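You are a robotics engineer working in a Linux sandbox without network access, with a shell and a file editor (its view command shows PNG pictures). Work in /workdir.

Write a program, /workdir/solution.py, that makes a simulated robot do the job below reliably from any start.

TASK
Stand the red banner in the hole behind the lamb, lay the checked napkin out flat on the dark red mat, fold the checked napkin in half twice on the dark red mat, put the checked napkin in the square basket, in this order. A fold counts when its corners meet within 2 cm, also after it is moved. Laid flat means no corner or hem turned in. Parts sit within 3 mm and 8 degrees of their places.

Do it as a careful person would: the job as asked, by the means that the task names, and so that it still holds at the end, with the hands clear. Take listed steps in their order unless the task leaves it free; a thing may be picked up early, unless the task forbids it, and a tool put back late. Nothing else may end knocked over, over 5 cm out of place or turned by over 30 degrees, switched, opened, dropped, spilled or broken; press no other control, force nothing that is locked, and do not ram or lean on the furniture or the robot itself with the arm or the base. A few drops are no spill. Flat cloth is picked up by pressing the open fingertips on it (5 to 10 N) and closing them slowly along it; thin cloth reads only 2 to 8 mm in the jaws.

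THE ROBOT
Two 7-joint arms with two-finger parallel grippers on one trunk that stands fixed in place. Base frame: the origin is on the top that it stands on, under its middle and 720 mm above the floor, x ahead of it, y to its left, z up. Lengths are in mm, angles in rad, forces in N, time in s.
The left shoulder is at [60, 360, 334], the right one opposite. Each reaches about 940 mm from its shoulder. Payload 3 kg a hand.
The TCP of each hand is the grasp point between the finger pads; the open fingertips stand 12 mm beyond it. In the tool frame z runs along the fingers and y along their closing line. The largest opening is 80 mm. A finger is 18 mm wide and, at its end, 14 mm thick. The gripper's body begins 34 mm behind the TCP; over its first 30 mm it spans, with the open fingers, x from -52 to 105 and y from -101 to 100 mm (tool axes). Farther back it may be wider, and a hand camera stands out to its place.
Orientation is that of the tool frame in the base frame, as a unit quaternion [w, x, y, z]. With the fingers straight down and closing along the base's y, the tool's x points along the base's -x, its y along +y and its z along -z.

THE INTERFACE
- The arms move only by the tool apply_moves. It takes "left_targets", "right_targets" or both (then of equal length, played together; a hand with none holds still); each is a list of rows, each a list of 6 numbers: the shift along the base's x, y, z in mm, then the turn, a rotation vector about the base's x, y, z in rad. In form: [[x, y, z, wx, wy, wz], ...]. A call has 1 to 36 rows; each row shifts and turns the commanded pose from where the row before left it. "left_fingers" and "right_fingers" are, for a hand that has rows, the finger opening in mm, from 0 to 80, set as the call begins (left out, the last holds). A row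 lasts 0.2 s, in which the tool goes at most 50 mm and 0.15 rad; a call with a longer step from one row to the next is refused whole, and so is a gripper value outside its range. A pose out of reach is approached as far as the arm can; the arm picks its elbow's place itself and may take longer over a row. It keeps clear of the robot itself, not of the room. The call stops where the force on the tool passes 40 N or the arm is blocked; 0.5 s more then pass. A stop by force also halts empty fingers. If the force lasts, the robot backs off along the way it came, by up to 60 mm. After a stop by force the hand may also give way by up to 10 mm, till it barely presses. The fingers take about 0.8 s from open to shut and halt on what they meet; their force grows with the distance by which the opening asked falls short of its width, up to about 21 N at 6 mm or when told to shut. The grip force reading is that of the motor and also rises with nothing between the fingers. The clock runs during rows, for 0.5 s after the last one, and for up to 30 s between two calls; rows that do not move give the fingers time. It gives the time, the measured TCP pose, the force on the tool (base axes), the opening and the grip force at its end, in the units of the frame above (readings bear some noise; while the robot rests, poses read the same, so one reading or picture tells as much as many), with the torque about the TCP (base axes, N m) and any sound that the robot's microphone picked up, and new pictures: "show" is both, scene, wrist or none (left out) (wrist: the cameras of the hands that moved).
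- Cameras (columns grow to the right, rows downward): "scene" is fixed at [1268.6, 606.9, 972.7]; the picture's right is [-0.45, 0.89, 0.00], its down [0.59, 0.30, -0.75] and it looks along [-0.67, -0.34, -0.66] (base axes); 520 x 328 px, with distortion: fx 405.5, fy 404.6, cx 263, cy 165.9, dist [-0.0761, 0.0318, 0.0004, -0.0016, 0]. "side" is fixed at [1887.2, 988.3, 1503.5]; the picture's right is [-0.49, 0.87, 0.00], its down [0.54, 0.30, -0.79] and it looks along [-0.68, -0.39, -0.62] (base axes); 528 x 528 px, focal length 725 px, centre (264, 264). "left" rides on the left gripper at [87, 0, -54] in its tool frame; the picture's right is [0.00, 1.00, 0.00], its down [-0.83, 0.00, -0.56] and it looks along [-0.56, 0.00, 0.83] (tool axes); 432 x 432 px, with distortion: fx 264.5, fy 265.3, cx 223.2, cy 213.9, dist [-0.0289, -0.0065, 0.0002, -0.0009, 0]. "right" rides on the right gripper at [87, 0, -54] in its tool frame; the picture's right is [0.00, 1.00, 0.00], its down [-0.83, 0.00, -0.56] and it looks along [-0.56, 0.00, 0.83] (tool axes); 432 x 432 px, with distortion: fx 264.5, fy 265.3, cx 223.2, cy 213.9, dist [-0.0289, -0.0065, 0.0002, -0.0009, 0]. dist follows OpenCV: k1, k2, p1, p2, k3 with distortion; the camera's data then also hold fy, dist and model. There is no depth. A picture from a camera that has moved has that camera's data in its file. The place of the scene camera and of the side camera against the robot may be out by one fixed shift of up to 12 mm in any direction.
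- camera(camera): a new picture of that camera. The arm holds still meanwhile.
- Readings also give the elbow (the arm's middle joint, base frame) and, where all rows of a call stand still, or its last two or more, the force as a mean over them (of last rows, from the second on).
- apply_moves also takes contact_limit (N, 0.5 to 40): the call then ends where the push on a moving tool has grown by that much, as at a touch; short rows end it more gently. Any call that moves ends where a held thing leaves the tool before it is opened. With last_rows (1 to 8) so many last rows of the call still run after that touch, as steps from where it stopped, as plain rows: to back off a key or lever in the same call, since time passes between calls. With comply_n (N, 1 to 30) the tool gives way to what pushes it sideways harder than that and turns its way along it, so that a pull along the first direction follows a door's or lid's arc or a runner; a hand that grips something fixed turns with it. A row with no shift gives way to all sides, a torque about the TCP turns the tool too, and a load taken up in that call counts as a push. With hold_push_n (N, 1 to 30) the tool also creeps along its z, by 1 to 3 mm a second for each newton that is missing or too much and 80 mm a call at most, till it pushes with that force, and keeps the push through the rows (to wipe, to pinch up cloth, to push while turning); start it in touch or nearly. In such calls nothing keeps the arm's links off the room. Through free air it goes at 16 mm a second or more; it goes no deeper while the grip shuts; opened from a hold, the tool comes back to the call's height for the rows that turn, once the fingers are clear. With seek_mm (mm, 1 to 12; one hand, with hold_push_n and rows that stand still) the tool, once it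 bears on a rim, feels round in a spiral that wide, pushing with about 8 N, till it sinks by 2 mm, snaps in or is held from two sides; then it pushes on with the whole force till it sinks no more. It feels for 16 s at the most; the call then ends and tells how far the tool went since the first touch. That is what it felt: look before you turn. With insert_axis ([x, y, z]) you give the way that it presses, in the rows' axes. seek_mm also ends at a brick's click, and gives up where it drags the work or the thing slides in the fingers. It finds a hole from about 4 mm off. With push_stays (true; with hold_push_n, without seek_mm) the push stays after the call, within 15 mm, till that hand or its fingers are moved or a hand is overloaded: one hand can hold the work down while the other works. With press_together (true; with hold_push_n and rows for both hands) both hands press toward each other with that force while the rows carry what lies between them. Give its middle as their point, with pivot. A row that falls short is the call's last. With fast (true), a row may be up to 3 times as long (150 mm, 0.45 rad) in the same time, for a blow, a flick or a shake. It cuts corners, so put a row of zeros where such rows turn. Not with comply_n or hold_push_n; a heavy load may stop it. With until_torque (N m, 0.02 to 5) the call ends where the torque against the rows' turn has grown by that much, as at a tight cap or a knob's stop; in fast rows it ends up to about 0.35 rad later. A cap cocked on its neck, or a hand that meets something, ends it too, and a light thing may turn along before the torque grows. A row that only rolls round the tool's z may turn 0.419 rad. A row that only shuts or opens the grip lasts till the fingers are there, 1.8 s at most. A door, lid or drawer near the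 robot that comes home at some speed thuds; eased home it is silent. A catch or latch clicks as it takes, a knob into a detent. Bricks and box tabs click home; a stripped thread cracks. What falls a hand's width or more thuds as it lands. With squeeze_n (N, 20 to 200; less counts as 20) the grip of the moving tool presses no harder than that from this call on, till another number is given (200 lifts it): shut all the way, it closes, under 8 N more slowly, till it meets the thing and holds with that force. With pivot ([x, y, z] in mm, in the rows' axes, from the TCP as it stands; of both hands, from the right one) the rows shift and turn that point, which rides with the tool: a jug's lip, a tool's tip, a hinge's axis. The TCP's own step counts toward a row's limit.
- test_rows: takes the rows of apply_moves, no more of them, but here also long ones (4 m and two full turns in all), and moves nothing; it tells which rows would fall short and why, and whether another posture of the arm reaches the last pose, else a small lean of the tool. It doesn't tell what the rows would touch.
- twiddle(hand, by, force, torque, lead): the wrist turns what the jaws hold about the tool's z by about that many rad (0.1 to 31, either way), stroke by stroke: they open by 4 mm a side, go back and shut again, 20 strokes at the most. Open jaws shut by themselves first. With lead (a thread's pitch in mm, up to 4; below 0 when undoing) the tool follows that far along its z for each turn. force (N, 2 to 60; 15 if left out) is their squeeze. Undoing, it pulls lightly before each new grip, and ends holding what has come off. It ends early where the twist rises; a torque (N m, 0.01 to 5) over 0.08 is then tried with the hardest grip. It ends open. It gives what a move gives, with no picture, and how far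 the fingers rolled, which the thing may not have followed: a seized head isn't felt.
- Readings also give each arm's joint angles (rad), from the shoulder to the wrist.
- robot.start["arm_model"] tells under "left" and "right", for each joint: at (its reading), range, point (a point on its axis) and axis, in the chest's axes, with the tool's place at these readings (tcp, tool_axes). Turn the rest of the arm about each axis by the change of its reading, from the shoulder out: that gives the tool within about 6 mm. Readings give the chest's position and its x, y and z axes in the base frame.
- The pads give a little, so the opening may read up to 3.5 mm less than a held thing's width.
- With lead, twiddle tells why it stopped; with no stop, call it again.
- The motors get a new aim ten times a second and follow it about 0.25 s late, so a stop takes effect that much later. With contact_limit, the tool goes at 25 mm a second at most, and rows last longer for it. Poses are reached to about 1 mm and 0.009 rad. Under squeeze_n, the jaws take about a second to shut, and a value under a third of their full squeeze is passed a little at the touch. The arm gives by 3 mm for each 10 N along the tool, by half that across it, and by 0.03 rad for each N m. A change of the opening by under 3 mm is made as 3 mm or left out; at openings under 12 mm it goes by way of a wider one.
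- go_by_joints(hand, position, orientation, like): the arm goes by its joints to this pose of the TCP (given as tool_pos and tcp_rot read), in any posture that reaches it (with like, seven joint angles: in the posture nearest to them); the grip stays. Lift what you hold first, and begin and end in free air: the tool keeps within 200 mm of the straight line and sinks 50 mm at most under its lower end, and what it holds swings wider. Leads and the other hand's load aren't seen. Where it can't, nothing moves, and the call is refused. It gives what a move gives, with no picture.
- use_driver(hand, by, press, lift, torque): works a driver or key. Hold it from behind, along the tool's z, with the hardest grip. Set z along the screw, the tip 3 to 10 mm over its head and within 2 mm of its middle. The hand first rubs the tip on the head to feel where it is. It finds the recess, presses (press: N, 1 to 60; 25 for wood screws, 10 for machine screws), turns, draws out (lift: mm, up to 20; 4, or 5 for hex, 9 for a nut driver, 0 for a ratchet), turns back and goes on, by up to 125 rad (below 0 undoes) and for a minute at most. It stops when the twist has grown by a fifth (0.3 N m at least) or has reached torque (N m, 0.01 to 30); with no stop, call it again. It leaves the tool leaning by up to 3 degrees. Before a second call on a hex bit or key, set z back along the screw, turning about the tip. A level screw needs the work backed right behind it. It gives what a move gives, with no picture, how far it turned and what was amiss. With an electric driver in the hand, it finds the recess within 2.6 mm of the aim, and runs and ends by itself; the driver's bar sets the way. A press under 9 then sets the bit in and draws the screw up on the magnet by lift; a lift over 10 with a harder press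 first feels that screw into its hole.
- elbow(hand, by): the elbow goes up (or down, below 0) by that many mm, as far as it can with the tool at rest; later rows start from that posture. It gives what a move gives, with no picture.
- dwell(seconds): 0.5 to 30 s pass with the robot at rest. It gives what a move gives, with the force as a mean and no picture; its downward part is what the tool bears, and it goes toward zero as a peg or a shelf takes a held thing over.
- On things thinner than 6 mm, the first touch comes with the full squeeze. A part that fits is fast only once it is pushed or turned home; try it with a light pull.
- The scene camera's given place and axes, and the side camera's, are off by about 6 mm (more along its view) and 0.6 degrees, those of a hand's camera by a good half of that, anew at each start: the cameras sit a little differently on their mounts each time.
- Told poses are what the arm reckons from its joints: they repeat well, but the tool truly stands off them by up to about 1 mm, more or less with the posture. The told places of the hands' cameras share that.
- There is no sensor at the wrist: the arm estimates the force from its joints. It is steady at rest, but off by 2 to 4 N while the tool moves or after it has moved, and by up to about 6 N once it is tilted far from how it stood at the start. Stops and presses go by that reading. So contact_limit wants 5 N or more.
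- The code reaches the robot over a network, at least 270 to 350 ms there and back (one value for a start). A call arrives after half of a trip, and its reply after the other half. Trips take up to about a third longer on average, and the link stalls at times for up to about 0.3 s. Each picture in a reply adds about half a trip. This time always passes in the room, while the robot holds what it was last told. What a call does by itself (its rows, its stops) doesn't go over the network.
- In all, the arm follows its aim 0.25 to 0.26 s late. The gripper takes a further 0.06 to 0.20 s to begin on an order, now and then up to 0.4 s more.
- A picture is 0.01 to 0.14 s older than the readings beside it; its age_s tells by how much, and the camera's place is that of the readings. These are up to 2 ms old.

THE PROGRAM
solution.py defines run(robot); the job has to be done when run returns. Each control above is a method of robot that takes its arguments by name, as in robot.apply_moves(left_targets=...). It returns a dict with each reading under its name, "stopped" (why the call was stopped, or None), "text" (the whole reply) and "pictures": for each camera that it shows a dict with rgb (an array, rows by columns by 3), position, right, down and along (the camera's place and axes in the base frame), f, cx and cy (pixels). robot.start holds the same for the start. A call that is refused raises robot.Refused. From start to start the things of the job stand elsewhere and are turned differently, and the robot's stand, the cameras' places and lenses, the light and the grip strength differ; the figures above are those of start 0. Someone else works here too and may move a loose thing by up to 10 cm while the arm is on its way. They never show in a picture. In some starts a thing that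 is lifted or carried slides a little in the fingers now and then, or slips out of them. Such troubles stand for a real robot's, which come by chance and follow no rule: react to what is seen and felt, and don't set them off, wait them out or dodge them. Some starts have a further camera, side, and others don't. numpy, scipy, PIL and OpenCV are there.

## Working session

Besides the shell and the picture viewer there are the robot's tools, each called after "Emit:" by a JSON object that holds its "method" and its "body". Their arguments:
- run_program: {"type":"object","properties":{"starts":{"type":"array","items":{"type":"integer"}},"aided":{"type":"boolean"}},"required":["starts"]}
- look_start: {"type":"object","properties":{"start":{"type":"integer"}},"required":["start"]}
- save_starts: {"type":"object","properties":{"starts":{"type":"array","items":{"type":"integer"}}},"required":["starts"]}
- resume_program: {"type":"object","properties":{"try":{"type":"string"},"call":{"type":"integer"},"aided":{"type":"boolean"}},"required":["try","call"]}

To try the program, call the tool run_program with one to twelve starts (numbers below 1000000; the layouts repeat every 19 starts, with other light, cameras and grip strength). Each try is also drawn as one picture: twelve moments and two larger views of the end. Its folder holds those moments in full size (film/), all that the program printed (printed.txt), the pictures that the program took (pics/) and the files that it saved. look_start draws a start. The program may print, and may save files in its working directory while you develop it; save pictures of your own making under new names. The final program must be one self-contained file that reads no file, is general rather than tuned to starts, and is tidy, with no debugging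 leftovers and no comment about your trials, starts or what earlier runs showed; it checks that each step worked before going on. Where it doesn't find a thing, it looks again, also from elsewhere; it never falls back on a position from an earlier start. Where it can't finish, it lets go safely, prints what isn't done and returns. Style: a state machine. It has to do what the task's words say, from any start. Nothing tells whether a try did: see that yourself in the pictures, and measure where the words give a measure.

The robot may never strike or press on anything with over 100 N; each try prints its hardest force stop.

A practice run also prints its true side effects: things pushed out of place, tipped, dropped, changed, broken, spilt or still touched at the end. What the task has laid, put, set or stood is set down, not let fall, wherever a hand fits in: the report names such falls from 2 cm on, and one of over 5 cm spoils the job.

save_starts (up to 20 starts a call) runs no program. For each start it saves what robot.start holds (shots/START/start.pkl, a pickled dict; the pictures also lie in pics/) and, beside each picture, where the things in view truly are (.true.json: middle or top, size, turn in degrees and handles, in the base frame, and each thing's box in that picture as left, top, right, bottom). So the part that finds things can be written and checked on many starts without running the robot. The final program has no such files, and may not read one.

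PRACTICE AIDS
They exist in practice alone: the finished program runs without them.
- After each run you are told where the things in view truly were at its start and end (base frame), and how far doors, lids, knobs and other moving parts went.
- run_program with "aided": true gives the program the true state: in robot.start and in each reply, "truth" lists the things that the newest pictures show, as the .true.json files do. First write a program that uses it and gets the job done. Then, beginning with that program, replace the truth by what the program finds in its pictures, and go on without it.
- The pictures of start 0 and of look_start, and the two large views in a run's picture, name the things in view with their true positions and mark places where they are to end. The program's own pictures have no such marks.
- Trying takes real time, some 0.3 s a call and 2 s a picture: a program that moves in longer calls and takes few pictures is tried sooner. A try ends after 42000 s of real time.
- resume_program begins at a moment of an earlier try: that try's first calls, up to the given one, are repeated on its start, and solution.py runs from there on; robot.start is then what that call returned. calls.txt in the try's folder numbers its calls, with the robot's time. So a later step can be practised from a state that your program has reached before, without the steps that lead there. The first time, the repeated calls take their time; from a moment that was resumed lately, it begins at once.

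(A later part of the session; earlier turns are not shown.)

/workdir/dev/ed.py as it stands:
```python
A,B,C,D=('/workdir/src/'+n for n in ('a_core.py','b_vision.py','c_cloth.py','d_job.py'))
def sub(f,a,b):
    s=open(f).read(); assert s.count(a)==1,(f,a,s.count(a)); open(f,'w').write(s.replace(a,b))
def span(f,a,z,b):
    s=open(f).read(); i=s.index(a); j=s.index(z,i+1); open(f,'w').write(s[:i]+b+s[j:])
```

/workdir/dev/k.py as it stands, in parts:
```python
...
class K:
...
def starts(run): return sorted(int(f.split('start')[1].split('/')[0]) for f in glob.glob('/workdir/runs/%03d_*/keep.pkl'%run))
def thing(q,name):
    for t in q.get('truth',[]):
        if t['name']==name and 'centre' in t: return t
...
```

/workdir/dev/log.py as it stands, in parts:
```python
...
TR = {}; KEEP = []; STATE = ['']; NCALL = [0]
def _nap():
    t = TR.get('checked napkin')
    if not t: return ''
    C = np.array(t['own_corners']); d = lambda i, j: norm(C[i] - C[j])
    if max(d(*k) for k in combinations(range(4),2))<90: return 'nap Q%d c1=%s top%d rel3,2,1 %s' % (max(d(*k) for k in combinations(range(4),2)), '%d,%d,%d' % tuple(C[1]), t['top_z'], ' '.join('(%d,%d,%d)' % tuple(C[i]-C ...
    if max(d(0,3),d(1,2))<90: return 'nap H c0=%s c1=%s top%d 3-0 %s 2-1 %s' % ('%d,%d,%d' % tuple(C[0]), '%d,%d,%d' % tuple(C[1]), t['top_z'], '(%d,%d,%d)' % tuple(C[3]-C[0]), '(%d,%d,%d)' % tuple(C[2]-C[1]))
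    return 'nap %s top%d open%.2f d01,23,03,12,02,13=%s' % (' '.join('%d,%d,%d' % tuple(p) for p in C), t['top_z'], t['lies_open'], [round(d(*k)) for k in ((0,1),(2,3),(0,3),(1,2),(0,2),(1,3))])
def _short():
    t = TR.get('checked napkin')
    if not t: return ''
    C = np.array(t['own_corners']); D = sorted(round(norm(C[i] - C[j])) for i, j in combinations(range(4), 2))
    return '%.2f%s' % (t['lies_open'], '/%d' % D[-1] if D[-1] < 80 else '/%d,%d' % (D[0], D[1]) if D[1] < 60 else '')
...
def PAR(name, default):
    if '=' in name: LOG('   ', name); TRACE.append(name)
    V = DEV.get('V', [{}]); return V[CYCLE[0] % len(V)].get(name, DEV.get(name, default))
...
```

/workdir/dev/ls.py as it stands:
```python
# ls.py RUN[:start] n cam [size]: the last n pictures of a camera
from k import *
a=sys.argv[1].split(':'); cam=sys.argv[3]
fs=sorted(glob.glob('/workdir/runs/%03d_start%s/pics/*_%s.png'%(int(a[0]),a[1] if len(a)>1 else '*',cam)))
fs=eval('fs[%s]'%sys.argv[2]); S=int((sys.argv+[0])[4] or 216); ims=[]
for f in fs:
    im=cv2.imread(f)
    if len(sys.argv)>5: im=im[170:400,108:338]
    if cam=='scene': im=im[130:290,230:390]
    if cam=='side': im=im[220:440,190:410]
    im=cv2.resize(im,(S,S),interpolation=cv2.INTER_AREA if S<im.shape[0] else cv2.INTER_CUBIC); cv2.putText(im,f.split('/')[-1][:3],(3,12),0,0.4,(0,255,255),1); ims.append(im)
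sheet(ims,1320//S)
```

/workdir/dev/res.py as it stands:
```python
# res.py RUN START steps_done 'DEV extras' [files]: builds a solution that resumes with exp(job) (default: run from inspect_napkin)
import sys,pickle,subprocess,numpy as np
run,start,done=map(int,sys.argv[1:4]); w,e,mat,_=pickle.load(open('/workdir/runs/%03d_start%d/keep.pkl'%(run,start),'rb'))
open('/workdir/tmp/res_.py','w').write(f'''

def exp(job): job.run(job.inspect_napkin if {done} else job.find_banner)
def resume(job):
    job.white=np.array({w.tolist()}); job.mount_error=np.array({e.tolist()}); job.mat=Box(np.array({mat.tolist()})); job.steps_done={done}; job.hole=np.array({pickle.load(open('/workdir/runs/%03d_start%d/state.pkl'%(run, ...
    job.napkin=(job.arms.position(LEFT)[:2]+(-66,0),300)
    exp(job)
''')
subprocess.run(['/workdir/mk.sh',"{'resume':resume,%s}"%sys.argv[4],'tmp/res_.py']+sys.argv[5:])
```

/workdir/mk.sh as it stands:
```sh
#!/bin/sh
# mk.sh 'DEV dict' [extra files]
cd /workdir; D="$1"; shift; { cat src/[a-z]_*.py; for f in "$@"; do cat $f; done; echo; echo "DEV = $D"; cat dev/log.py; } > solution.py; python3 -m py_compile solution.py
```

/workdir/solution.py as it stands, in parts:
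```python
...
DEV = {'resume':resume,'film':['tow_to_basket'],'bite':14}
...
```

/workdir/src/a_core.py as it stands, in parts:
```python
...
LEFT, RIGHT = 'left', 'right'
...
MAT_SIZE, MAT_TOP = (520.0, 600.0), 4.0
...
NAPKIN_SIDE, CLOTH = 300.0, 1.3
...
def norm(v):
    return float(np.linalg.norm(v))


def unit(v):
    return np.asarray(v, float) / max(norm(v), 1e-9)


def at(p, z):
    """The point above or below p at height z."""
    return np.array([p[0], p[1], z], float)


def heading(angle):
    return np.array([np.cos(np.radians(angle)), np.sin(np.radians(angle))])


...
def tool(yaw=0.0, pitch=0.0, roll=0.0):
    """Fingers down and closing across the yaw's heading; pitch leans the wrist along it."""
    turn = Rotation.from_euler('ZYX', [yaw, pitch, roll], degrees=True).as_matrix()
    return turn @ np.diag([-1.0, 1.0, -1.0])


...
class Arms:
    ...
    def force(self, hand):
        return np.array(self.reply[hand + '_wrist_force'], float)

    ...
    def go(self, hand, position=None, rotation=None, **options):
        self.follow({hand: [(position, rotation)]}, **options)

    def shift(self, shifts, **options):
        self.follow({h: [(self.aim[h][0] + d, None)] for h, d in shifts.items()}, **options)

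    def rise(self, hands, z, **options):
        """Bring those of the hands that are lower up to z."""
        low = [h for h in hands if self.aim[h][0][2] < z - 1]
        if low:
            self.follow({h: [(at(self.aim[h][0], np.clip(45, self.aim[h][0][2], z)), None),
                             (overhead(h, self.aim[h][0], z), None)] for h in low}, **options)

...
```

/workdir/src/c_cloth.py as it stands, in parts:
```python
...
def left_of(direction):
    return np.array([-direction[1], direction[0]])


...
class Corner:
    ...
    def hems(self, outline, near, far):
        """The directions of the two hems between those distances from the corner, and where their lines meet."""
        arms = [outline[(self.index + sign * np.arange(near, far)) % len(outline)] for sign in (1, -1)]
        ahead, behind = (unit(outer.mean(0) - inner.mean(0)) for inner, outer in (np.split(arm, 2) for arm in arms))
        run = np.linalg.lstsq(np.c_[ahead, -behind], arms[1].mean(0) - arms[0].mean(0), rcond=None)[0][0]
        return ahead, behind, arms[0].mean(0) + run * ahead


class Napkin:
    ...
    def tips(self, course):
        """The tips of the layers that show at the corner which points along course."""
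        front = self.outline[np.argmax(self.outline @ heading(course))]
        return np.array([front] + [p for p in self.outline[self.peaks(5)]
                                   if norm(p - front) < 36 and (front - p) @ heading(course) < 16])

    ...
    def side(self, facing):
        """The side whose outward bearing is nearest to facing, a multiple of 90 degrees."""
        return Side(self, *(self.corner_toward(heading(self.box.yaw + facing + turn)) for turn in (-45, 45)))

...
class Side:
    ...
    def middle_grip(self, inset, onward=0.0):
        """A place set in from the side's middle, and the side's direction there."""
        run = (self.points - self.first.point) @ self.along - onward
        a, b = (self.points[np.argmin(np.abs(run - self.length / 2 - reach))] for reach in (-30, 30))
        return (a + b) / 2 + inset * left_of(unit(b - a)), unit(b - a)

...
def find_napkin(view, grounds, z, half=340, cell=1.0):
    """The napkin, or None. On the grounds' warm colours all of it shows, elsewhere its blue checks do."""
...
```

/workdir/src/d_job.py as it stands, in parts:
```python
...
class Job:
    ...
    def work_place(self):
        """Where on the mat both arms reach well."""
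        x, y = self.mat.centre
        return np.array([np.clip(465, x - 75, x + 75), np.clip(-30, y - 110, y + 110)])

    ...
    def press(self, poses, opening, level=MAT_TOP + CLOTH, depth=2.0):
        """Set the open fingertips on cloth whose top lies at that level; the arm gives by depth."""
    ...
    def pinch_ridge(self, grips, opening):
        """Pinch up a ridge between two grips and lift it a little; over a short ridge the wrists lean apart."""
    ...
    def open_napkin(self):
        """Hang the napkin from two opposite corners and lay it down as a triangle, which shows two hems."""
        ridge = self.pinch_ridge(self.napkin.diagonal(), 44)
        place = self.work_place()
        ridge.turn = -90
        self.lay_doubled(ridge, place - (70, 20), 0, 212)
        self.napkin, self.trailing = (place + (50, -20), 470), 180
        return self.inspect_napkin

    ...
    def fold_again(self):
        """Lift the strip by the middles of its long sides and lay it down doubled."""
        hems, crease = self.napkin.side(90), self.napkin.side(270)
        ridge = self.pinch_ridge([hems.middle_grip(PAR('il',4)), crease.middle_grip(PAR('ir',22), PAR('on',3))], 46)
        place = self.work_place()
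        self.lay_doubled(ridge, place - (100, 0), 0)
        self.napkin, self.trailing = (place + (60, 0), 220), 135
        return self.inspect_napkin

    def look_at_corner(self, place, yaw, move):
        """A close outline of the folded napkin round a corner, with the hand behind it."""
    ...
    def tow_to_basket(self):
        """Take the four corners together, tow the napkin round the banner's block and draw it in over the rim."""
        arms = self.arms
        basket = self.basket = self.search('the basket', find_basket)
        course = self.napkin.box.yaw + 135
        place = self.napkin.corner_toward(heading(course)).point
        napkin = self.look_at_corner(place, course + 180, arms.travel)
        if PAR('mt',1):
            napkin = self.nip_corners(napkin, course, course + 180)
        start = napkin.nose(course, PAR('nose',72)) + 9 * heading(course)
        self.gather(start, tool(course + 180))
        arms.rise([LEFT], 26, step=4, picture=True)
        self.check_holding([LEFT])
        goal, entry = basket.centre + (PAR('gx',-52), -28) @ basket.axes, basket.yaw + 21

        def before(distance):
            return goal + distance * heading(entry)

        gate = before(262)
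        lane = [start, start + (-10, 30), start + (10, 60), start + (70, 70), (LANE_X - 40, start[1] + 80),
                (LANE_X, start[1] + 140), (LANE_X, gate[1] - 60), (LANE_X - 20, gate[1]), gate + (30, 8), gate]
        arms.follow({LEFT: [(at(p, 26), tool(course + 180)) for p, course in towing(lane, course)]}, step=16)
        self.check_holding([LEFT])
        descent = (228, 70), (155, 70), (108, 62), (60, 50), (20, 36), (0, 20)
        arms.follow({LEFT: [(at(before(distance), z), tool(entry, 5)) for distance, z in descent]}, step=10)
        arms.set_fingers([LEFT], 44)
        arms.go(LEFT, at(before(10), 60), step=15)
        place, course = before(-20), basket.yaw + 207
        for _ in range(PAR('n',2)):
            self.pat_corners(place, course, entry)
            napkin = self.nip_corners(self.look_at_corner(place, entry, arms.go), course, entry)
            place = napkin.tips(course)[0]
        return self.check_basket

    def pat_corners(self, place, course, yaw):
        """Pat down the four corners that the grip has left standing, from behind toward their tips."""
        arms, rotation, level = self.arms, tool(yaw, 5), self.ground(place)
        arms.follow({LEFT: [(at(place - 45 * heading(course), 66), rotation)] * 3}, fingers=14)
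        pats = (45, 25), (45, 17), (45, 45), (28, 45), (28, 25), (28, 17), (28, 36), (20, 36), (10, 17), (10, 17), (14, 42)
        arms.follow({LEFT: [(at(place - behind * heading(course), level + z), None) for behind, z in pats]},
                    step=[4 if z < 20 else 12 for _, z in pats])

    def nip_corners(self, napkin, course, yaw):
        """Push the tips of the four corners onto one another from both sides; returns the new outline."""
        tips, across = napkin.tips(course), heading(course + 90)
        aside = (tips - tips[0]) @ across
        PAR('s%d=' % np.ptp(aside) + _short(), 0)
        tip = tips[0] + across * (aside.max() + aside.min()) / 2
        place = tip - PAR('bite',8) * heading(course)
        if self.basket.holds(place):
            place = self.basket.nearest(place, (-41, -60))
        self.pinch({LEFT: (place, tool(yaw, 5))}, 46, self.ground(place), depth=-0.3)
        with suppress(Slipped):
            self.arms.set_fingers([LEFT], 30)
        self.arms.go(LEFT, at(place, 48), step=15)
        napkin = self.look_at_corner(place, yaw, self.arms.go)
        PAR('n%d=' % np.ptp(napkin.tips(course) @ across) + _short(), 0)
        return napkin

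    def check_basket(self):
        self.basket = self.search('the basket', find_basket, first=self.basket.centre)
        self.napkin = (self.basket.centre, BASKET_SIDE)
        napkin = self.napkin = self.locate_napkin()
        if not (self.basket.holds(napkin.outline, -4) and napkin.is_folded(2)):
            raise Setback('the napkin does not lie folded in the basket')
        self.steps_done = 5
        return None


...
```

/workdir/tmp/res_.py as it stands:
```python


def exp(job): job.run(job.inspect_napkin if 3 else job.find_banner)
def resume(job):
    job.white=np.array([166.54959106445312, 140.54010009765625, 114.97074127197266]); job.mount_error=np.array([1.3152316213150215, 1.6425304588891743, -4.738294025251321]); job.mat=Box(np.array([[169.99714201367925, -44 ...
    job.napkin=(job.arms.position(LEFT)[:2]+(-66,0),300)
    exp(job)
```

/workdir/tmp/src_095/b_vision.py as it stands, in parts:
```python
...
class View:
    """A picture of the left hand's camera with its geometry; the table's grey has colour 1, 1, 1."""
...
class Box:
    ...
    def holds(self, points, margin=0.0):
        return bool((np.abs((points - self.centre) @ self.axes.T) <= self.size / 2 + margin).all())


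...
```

View /workdir/tmp/m.png

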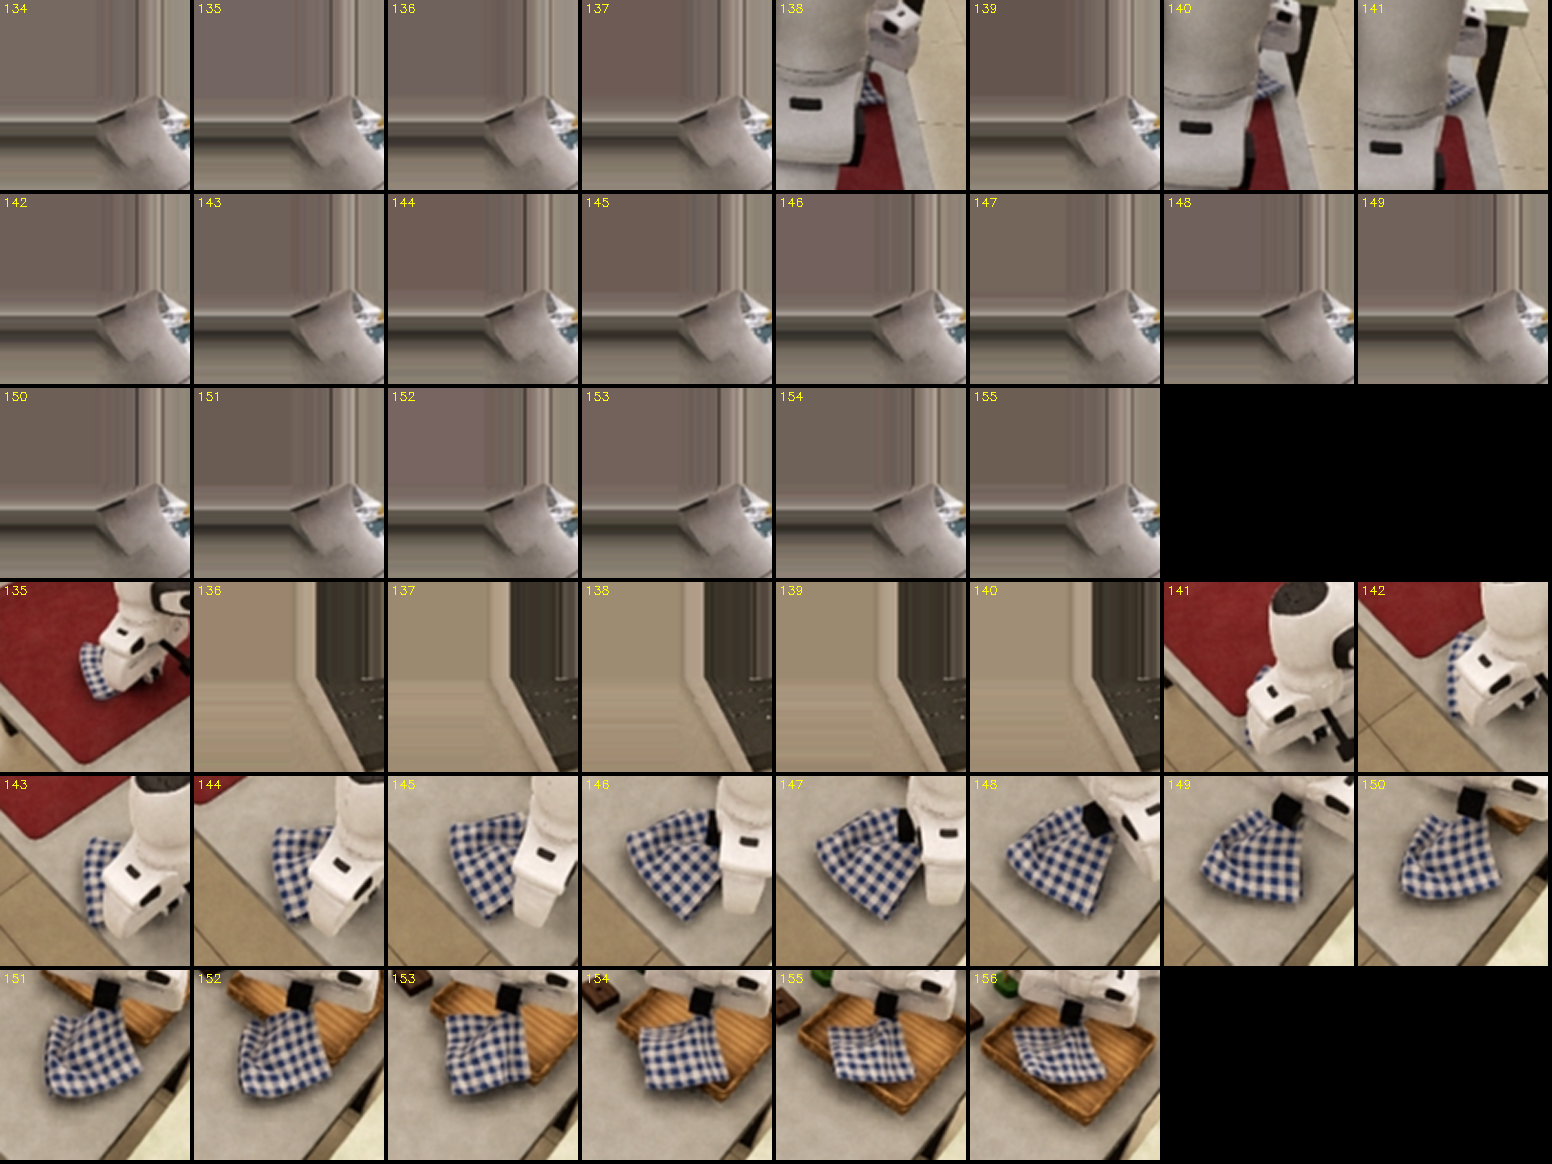

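```bash
cd /workdir/dev; cat > f2.py <<'E'
from k import *
import re
rows=[]
for run in list(range(int(sys.argv[1]),int(sys.argv[2]))):
  if run==87: continue
  for s in starts(run):
    L=open('/workdir/runs/%03d_start%d/log.txt'%(run,s)).read().split('\n'); k=None
    for i,l in enumerate(L):
        if not l.startswith('== fold_again'): continue
        c=int(l.split()[-1]); k=k or K(run,s)
        b=[q for n,st,q in k.keep if n<=c and st=='inspect_napkin']; a=[q for n,st,q in k.keep if n>c and st=='inspect_napkin']
        if not a or not b or not thing(a[0],'checked napkin'): continue
        B=np.array(thing(b[-1],'checked napkin')['own_corners']); A=np.array(thing(a[0],'checked napkin')['own_corners'])
        g=[re.findall(r'(\[[^\]]*\]) F(\[[^\]]*\]) w([\d.]+)',x) for x in L[i:i+16] if '| r' in x]
        g=[x for x in g if eval(x[0][0])[2]<25]
        if len(g)<2 or B[0,0]<B[1,0]+200: continue
        pl,pr=(np.array(eval(x[0])) for x in g[0]); u=unit(B[0]+B[3]-B[1]-B[2])[:2]; m=B.mean(0)[:2]; v=left_of(u)
        N=find_napkin(View(b[-1],k.white,k.err),[k.mat],5.3); cr=N.side(270)
        Q=max(norm(A[i]-A[j]) for i,j in combinations(range(4),2)); d=(A[1]+A[2]-A[0]-A[3])/2
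        rows.append((d[1],'%d/%d L%+.0f,%.0f R%+.0f,%.0f cr%+.0f w%s,%s F%s,%s H%d,%d;%d,%d -> Q%d d=%+.0f,%+.0f'%(run,s,(pl[:2]-m)@u,(pl[:2]-m)@v,(pr[:2]-m)@u,(pr[:2]-m)@v,((cr.first.point+cr.second.point)/2-m)@u,g[1][0][2],g[1][1][2],eval(g[0][0][1])[2],eval(g[0][1][1])[2],*(B[3]-B[0])[:2],*(B[2]-B[1])[:2],Q,d[0],d[1])))
for r in sorted(rows): print(r[1])
E
python3 f2.py 78 102
```

```text
88/171 L+2,-1 R-16,-128 cr-14 w4.8,2.0 F4,5 H-7,4;-3,-3 -> Q46 d=-10,-35
83/146 L+3,5 R+2,-130 cr-6 w2.2,3.6 F4,4 H-21,-52;-1,3 -> Q146 d=+6,-28
83/152 L-1,5 R-11,-128 cr-18 w5.9,2.3 F3,4 H-5,-23;-12,5 -> Q39 d=+2,-24
88/174 L-0,3 R-9,-124 cr-8 w1.9,2.1 F5,7 H-7,-7;-6,-4 -> Q32 d=-8,-23
83/151 L+1,3 R+3,-137 cr-5 w3.4,11.4 F6,4 H-5,-7;-8,1 -> Q36 d=-25,-18
101/191 L+2,1 R-2,-123 cr-6 w2.6,1.7 F6,4 H-8,-7;-5,-3 -> Q29 d=-9,-17
101/192 L-0,-0 R-7,-124 cr-11 w2.6,1.9 F6,6 H-9,-6;-4,-1 -> Q27 d=-8,-17
101/190 L-0,-0 R-4,-124 cr-9 w2.2,1.7 F6,7 H-10,-6;-6,-5 -> Q29 d=-8,-16
82/141 L+2,1 R+1,-137 cr-5 w2.5,3.1 F2,5 H-7,-5;-7,-1 -> Q27 d=-8,-16
83/144 L+2,1 R+3,-137 cr-5 w2.8,2.1 F5,6 H-4,-7;-5,-1 -> Q26 d=-8,-16
83/149 L-1,3 R-4,-126 cr-8 w2.2,2.0 F4,9 H-7,-6;-4,-1 -> Q22 d=-10,-14
82/135 L-0,0 R+2,-139 cr-6 w5.9,3.1 F7,1 H-6,-5;-5,-2 -> Q25 d=-8,-12
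88/172 L-1,1 R-3,-129 cr-7 w2.6,1.8 F4,3 H-6,-6;-6,-1 -> Q22 d=-9,-12
88/168 L-0,-0 R-9,-124 cr-7 w2.7,1.6 F5,8 H-6,-7;-7,-1 -> Q20 d=-5,-12
88/173 L+1,1 R-3,-122 cr-6 w3.0,2.0 F4,7 H-6,-7;-6,-1 -> Q15 d=-4,-12
95/184 L+0,-1 R-3,-124 cr-7 w2.8,2.2 F9,4 H-5,-8;-3,-1 -> Q17 d=-6,-11
82/133 L-3,0 R-2,-137 cr-9 w5.4,2.6 F6,2 H-7,-5;-9,-2 -> Q20 d=-2,-10
83/142 L-1,0 R-0,-135 cr-7 w2.4,2.7 F6,5 H-4,-6;-3,-3 -> Q24 d=-10,-10
88/167 L-2,2 R-5,-123 cr-8 w4.9,1.8 F4,6 H-4,-6;-8,1 -> Q19 d=-5,-10
95/182 L-0,2 R-0,-121 cr-7 w3.4,1.9 F2,6 H-5,-7;-2,-2 -> Q23 d=-4,-10
82/132 L-2,1 R-1,-135 cr-10 w3.1,2.7 F5,2 H-6,-5;-4,-1 -> Q15 d=-2,-10
88/169 L+3,1 R-2,-129 cr-5 w2.3,1.9 F7,4 H-6,-5;-4,-1 -> Q15 d=-4,-9
101/193 L+2,-2 R-4,-124 cr-8 w2.7,2.0 F7,8 H-8,-7;-3,-6 -> Q13 d=-2,-8
88/176 L+3,2 R-2,-122 cr-5 w4.0,2.2 F4,6 H-8,-6;-4,-1 -> Q13 d=-5,-8
83/150 L+0,9 R-5,-124 cr-13 w0.0,7.5 F4,4 H-11,-58;-10,12 -> Q280 d=-268,-8
95/188 L+1,-0 R-1,-123 cr-8 w6.2,2.0 F5,4 H-6,-7;-5,-2 -> Q14 d=-2,-6
83/153 L-1,1 R-4,-129 cr-9 w2.6,3.8 F4,6 H-6,-6;-5,-2 -> Q9 d=-2,-4
88/175 L+3,4 R-2,-126 cr-4 w2.6,3.1 F2,3 H-8,-6;-5,0 -> Q19 d=-8,-3
101/194 L+1,2 R-3,-121 cr-8 w2.3,2.3 F6,6 H-7,-6;-4,-1 -> Q13 d=-5,-2
101/195 L-5,9 R-8,-113 cr-11 w2.3,5.5 F5,6 H-12,4;-14,-6 -> Q22 d=+6,-2
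82/139 L-1,1 R+1,-137 cr-8 w2.2,2.3 F5,6 H-5,-7;-5,2 -> Q7 d=-4,-0
82/136 L-1,1 R-0,-135 cr-7 w3.1,8.4 F5,6 H-6,-6;-5,-1 -> Q6 d=-4,+2
83/145 L+4,-1 R-1,-129 cr-5 w1.9,6.7 F4,5 H-28,-28;1,-3 -> Q31 d=-10,+2
83/148 L+1,2 R+3,-135 cr-5 w2.9,2.1 F4,6 H-7,-7;-9,-3 -> Q20 d=-6,+4
88/170 L+2,1 R-1,-122 cr-5 w3.2,3.2 F4,6 H-8,-7;-8,-2 -> Q13 d=-4,+6
83/147 L-2,-1 R-3,-139 cr-10 w4.7,13.3 F4,8 H-6,-9;-4,-4 -> Q16 d=-6,+6
82/134 L-0,1 R+1,-137 cr-7 w2.5,3.4 F4,6 H-8,-5;-9,0 -> Q18 d=-10,+8
83/143 L-1,3 R-1,-134 cr-9 w4.1,12.2 F4,7 H-9,-6;-9,-2 -> Q21 d=-2,+11
82/131 L+3,4 R+4,-135 cr-4 w2.8,2.5 F4,6 H-7,-5;-6,0 -> Q26 d=-7,+20
82/137 L+3,2 R+4,-135 cr-6 w4.0,2.6 F4,6 H-5,-5;-6,-2 -> Q27 d=-6,+20
82/140 L+1,1 R+4,-136 cr-5 w3.6,3.4 F4,3 H-6,-5;-6,-2 -> Q25 d=-5,+22
82/130 L+3,1 R+4,-137 cr-5 w3.6,2.8 F4,5 H-6,-6;-6,-1 -> Q28 d=-6,+24
82/138 L+2,1 R+4,-137 cr-5 w3.8,2.2 F7,3 H-4,-6;-4,0 -> Q31 d=-11,+25
```

```bash
cd /workdir; cat > dev/x34.py <<'E'

def exp(self):
    arms = self.arms; STATE[0]='x'
    def CC(): return np.array(TR['checked napkin']['own_corners'])
    def say(tag):
        arms.go(LEFT, at(CC()[1,:2]+(110,-70) if TR else (570,-50),130), tool(0,20), fingers=80, picture=True); print(tag,_nap()[4:])
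    say('start')
    for off,d,depth in DEV['T']:
        place=CC()[1,:2]+off
        self.press({LEFT:(place,tool(-45))},0,MAT_TOP+4*CLOTH,depth); f=arms.force(LEFT)[2]
        arms.shift({LEFT:at(d,0)},step=2); g=arms.force(LEFT)
        arms.rise([LEFT],60,step=10); say('%s %s F%d %s'%(off,d,f,g.round()))
E
python3 dev/res.py 101 192 3 "'T':[((22,-22),(5,12),2),((22,-22),(5,12),2),((22,-22),(0,-12),1),((75,-70),(20,0),2),((135,-70),(20,0),3)]" dev/x34.py
```

```text
(no output)
```

Emit:
{"method": "resume_program", "body": {"try": "101_start192", "call": 84, "aided": true}}

```text
start 192: the program ran to its end; ended at 343 s after 29 calls; force stops 0; side effects: none; picture: runs/104_start192/film.png
truly, at the start (base frame, mm): plaster lamb middle [277.0, 204.0, 40.0], turned -178.0 degrees; easter banner middle [411.0, 214.0, 73.0], turned -78.0 degrees; checked napkin middle [599.0, 322.0, 11.0], its own corners [[504.0, 440.0, 1.0], [507.0, 224.0, 1.0], [690.0, 192.0, 1.0], [683.0, 427.0, 1.0]], 48% lying open; dark red mat top [414.0, -145.0, 4.0], turned -89.0 degrees; square basket top [361.0, 413.0, 5.0], turned -90.0 degrees; square basket middle [361.0, 413.0, 15.0], turned -90.0 degrees; banner block middle [406.0, 241.0, 12.0], turned -78.0 degrees; dark red mat middle [414.0, -145.0, 2.0], turned -89.0 degrees; dye bowl middle [290.0, 750.0, 80.0], turned 0.0 degrees; white egg middle [546.0, 742.0, 71.0], turned 0.0 degrees; white egg middle [494.0, 794.0, 71.0], turned 0.0 degrees
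truly, at the end (base frame, mm): plaster lamb middle [277.0, 204.0, 40.0], turned -178.0 degrees; easter banner middle [346.0, 193.0, 71.0], turned -27.0 degrees; checked napkin middle [534.0, -36.0, 7.0], its own corners [[471.0, 50.0, 5.0], [486.0, 47.0, 6.0], [459.0, 27.0, 8.0], [462.0, 37.0, 5.0]], 28% lying open; dark red mat top [414.0, -145.0, 4.0], turned -89.0 degrees; square basket top [361.0, 413.0, 5.0], turned -90.0 degrees; dark red mat middle [414.0, -145.0, 2.0], turned -89.0 degrees; small t-shirt middle [369.0, -584.0, 52.0], its own corners (two of the hem, then the upper outer ends) [[479.0, -559.0, 55.0], [476.0, -634.0, 49.0], [397.0, -651.0, 51.0], [400.0, -521.0, 52.0]], the middle of its top edge [480.0, -582.0, 51.0], 29% lying open; folded t-shirt middle [376.0, -582.0, 31.0], turned -89.0 degrees; folded t-shirt middle [387.0, -589.0, 10.0], turned -91.0 degrees; banner block middle [406.0, 241.0, 12.0], turned -79.0 degrees
start Q27 c1=462,26,8 top33 rel3,2,1 (-8,-13,0) (-15,-23,2) (-9,-24,3)
(22, -22) (5, 12) F1 [ 1. -1.  0.] Q27 c1=468,37,8 top35 rel3,2,1 (-8,-13,0) (-14,-23,4) (-3,-13,3)
(22, -22) (5, 12) F1 [-0. -1.  0.] Q28 c1=475,49,6 top31 rel3,2,1 (-8,-13,0) (-14,-23,3) (4,-1,1)
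(22, -22) (0, -12) F0 [ 1. -0.  0.] Q28 c1=473,41,6 top32 rel3,2,1 (-9,-13,0) (-14,-24,4) (2,-9,1)
(75, -70) (20, 0) F0 [-1. -1. -0.] Q33 c1=486,46,6 top33 rel3,2,1 (-9,-13,0) (-12,-23,3) (15,-4,1)
(135, -70) (20, 0) F0 [-0.  0.  1.] Q33 c1=486,47,6 top30 rel3,2,1 (-9,-13,0) (-12,-23,3) (15,-3,1)
t=342 real 79
```

```bash
cd /workdir; python3 dev/ls.py 104 -6: left 216
```

```text
(no output)
```

View /workdir/tmp/m.png

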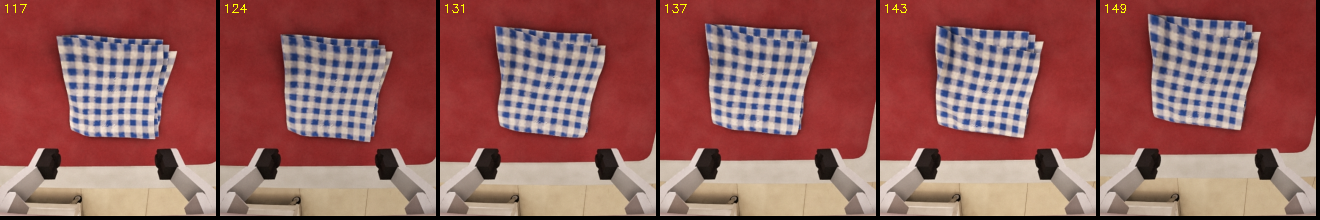

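```bash
cd /workdir; sed -i 's/for off,d,depth in DEV/for c,off,d,depth in DEV/; s/place=CC()\[1,:2\]+off/place=CC()[c,:2]+off/; s/tool(-45))},0,MAT_TOP+4\*CLOTH,depth)/tool(DEV.get("yaw",-90)))},0,MAT_TOP,depth)/' dev/x34.py; python3 dev/res.py 101 192 3 "'T':[(0,(12,0),(-4,-8),0),(0,(12,0),(-4,-8),0),(0,(12,3),(-2,-6),0),(1,(25,-25),(0,12),-1.5),(1,(25,-25),(-10,10),-0.3)]" dev/x34.py
```

```text
(no output)
```

Emit:
{"method": "resume_program", "body": {"try": "101_start192", "call": 84, "aided": true}}

```text
start 192: the program ran to its end; ended at 354 s after 31 calls; force stops 0; side effects: none; picture: runs/105_start192/film.png
truly, at the start (base frame, mm): plaster lamb middle [277.0, 204.0, 40.0], turned -178.0 degrees; easter banner middle [411.0, 214.0, 73.0], turned -78.0 degrees; checked napkin middle [599.0, 322.0, 11.0], its own corners [[504.0, 440.0, 1.0], [507.0, 224.0, 1.0], [690.0, 192.0, 1.0], [683.0, 427.0, 1.0]], 48% lying open; dark red mat top [414.0, -145.0, 4.0], turned -89.0 degrees; square basket top [361.0, 413.0, 5.0], turned -90.0 degrees; square basket middle [361.0, 413.0, 15.0], turned -90.0 degrees; banner block middle [406.0, 241.0, 12.0], turned -78.0 degrees; dark red mat middle [414.0, -145.0, 2.0], turned -89.0 degrees; dye bowl middle [290.0, 750.0, 80.0], turned 0.0 degrees; white egg middle [546.0, 742.0, 71.0], turned 0.0 degrees; white egg middle [494.0, 794.0, 71.0], turned 0.0 degrees
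truly, at the end (base frame, mm): plaster lamb middle [277.0, 204.0, 40.0], turned -178.0 degrees; easter banner middle [346.0, 193.0, 71.0], turned -27.0 degrees; checked napkin middle [524.0, -35.0, 8.0], its own corners [[466.0, 48.0, 5.0], [453.0, 43.0, 6.0], [450.0, 32.0, 6.0], [458.0, 38.0, 6.0]], 27% lying open; dark red mat top [414.0, -145.0, 4.0], turned -89.0 degrees; square basket top [361.0, 413.0, 5.0], turned -90.0 degrees; dark red mat middle [414.0, -145.0, 2.0], turned -89.0 degrees; small t-shirt middle [369.0, -584.0, 52.0], its own corners (two of the hem, then the upper outer ends) [[479.0, -559.0, 55.0], [476.0, -634.0, 49.0], [397.0, -651.0, 51.0], [400.0, -521.0, 52.0]], the middle of its top edge [480.0, -582.0, 51.0], 29% lying open; folded t-shirt middle [376.0, -582.0, 31.0], turned -89.0 degrees; folded t-shirt middle [387.0, -589.0, 10.0], turned -91.0 degrees; banner block middle [406.0, 241.0, 12.0], turned -79.0 degrees
start Q27 c1=462,26,8 top33 rel3,2,1 (-8,-13,0) (-15,-23,2) (-9,-24,3)
(12, 0) (-4, -8) F4 [2. 2. 4.] Q25 c1=460,25,8 top33 rel3,2,1 (-8,-12,0) (-13,-22,2) (-8,-22,3)
(12, 0) (-4, -8) F2 [1. 2. 3.] Q24 c1=458,22,8 top32 rel3,2,1 (-7,-11,0) (-13,-21,2) (-7,-21,3)
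(12, 3) (-2, -6) F4 [0. 1. 6.] Q23 c1=458,22,8 top32 rel3,2,1 (-7,-10,0) (-13,-20,1) (-7,-20,3)
(25, -25) (0, 12) F3 [ 0. -1.  4.] Q23 c1=458,34,9 top33 rel3,2,1 (-8,-11,0) (-13,-20,2) (-8,-14,4)
(25, -25) (-10, 10) F8 [ 2. -2.  7.] Q22 c1=453,43,6 top34 rel3,2,1 (-8,-10,1) (-16,-16,1) (-13,-5,1)
t=354 real 88
```

```bash
cd /workdir; python3 dev/ls.py 105 -6: left 216
```

```text
(no output)
```

View /workdir/tmp/m.png

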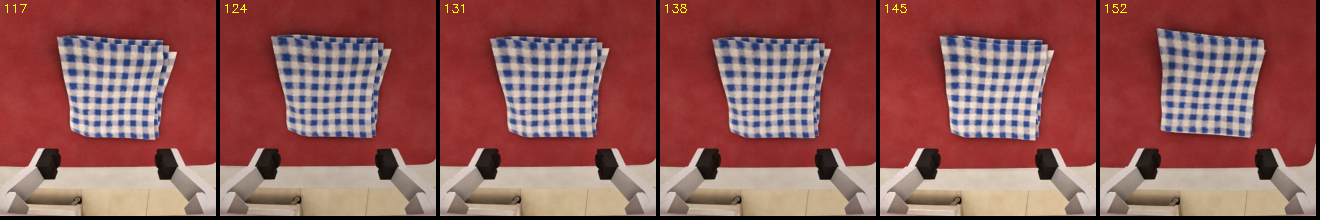

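```bash
cd /workdir/dev; PYTHONPATH=. python3 - <<'E'
from ed import *
span(D,"        hems, crease = self.napkin.side(90)","        place = self.work_place()",'''        hems = self.napkin.side(90)
        grip, _ = hems.middle_grip(PAR('il',4), PAR('ol',2))
        opposite = grip + PAR('len',124) * left_of(hems.along) - PAR('on',1) * hems.along
        ridge = self.pinch_ridge([(grip, hems.along), (opposite, hems.along)], 46)
''')
sub(D,"        if PAR('mt',1):\n","        if np.ptp(napkin.tips(course) @ heading(course + 90)) > 16:\n")
sub(D,"descent = (228, 70), (155, 70), (108, 62), (60, 50), (20, 36), (0, 20)","descent = (((228, 70), (155, 70), (108, 62), (60, 50), (20, 36), (0, 20)), ((235, 30), (212, 52), (140, 52), (100, 46), (50, 40), (20, 32), (0, 20)))[PAR('low',0)]")
sub(D,"PAR('gx',-52)","PAR('gx',-54)")
span(D,"        for _ in range(PAR('n',2)):","        return self.check_basket",'''        self.pat_corners(place, course, entry)
        napkin = self.look_at_corner(place, entry, arms.go)
        for _ in range(PAR('n',2)):
            napkin = self.nip_corners(napkin, course, entry)
''')
span(D,"        tips, across = napkin.tips(course)","        if self.basket.holds(place):",'''        axes, across = np.array([heading(course), heading(course + 90)]), heading(course + 90)
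        ahead, aside = (napkin.tips(course) @ axes.T).T
        PAR('s%d=' % np.ptp(aside) + _short(), 0)
        line = min(ahead.max() - 8, ahead.min() - 2)
        left, right = max(aside + ahead - line), min(aside - ahead + line)
        place = (line, (left + right) / 2) @ axes
''')
sub(D,"tool(yaw, 5))}, 46, self.ground","tool(yaw, 5))}, np.clip(left - right + 14, 46, 46 if self.basket.holds(place) else 70), self.ground")
sub(D,"self.basket.holds(napkin.outline, -4)","self.basket.holds(napkin.outline, 12)")
E
cd ..; ./mk.sh "{'first':196,'R':[{'low':0},{'low':1}],'stop':{'shake_out_napkin':1,'open_napkin':1,'spread_napkin':3}}"
```

```text
(no output)
```

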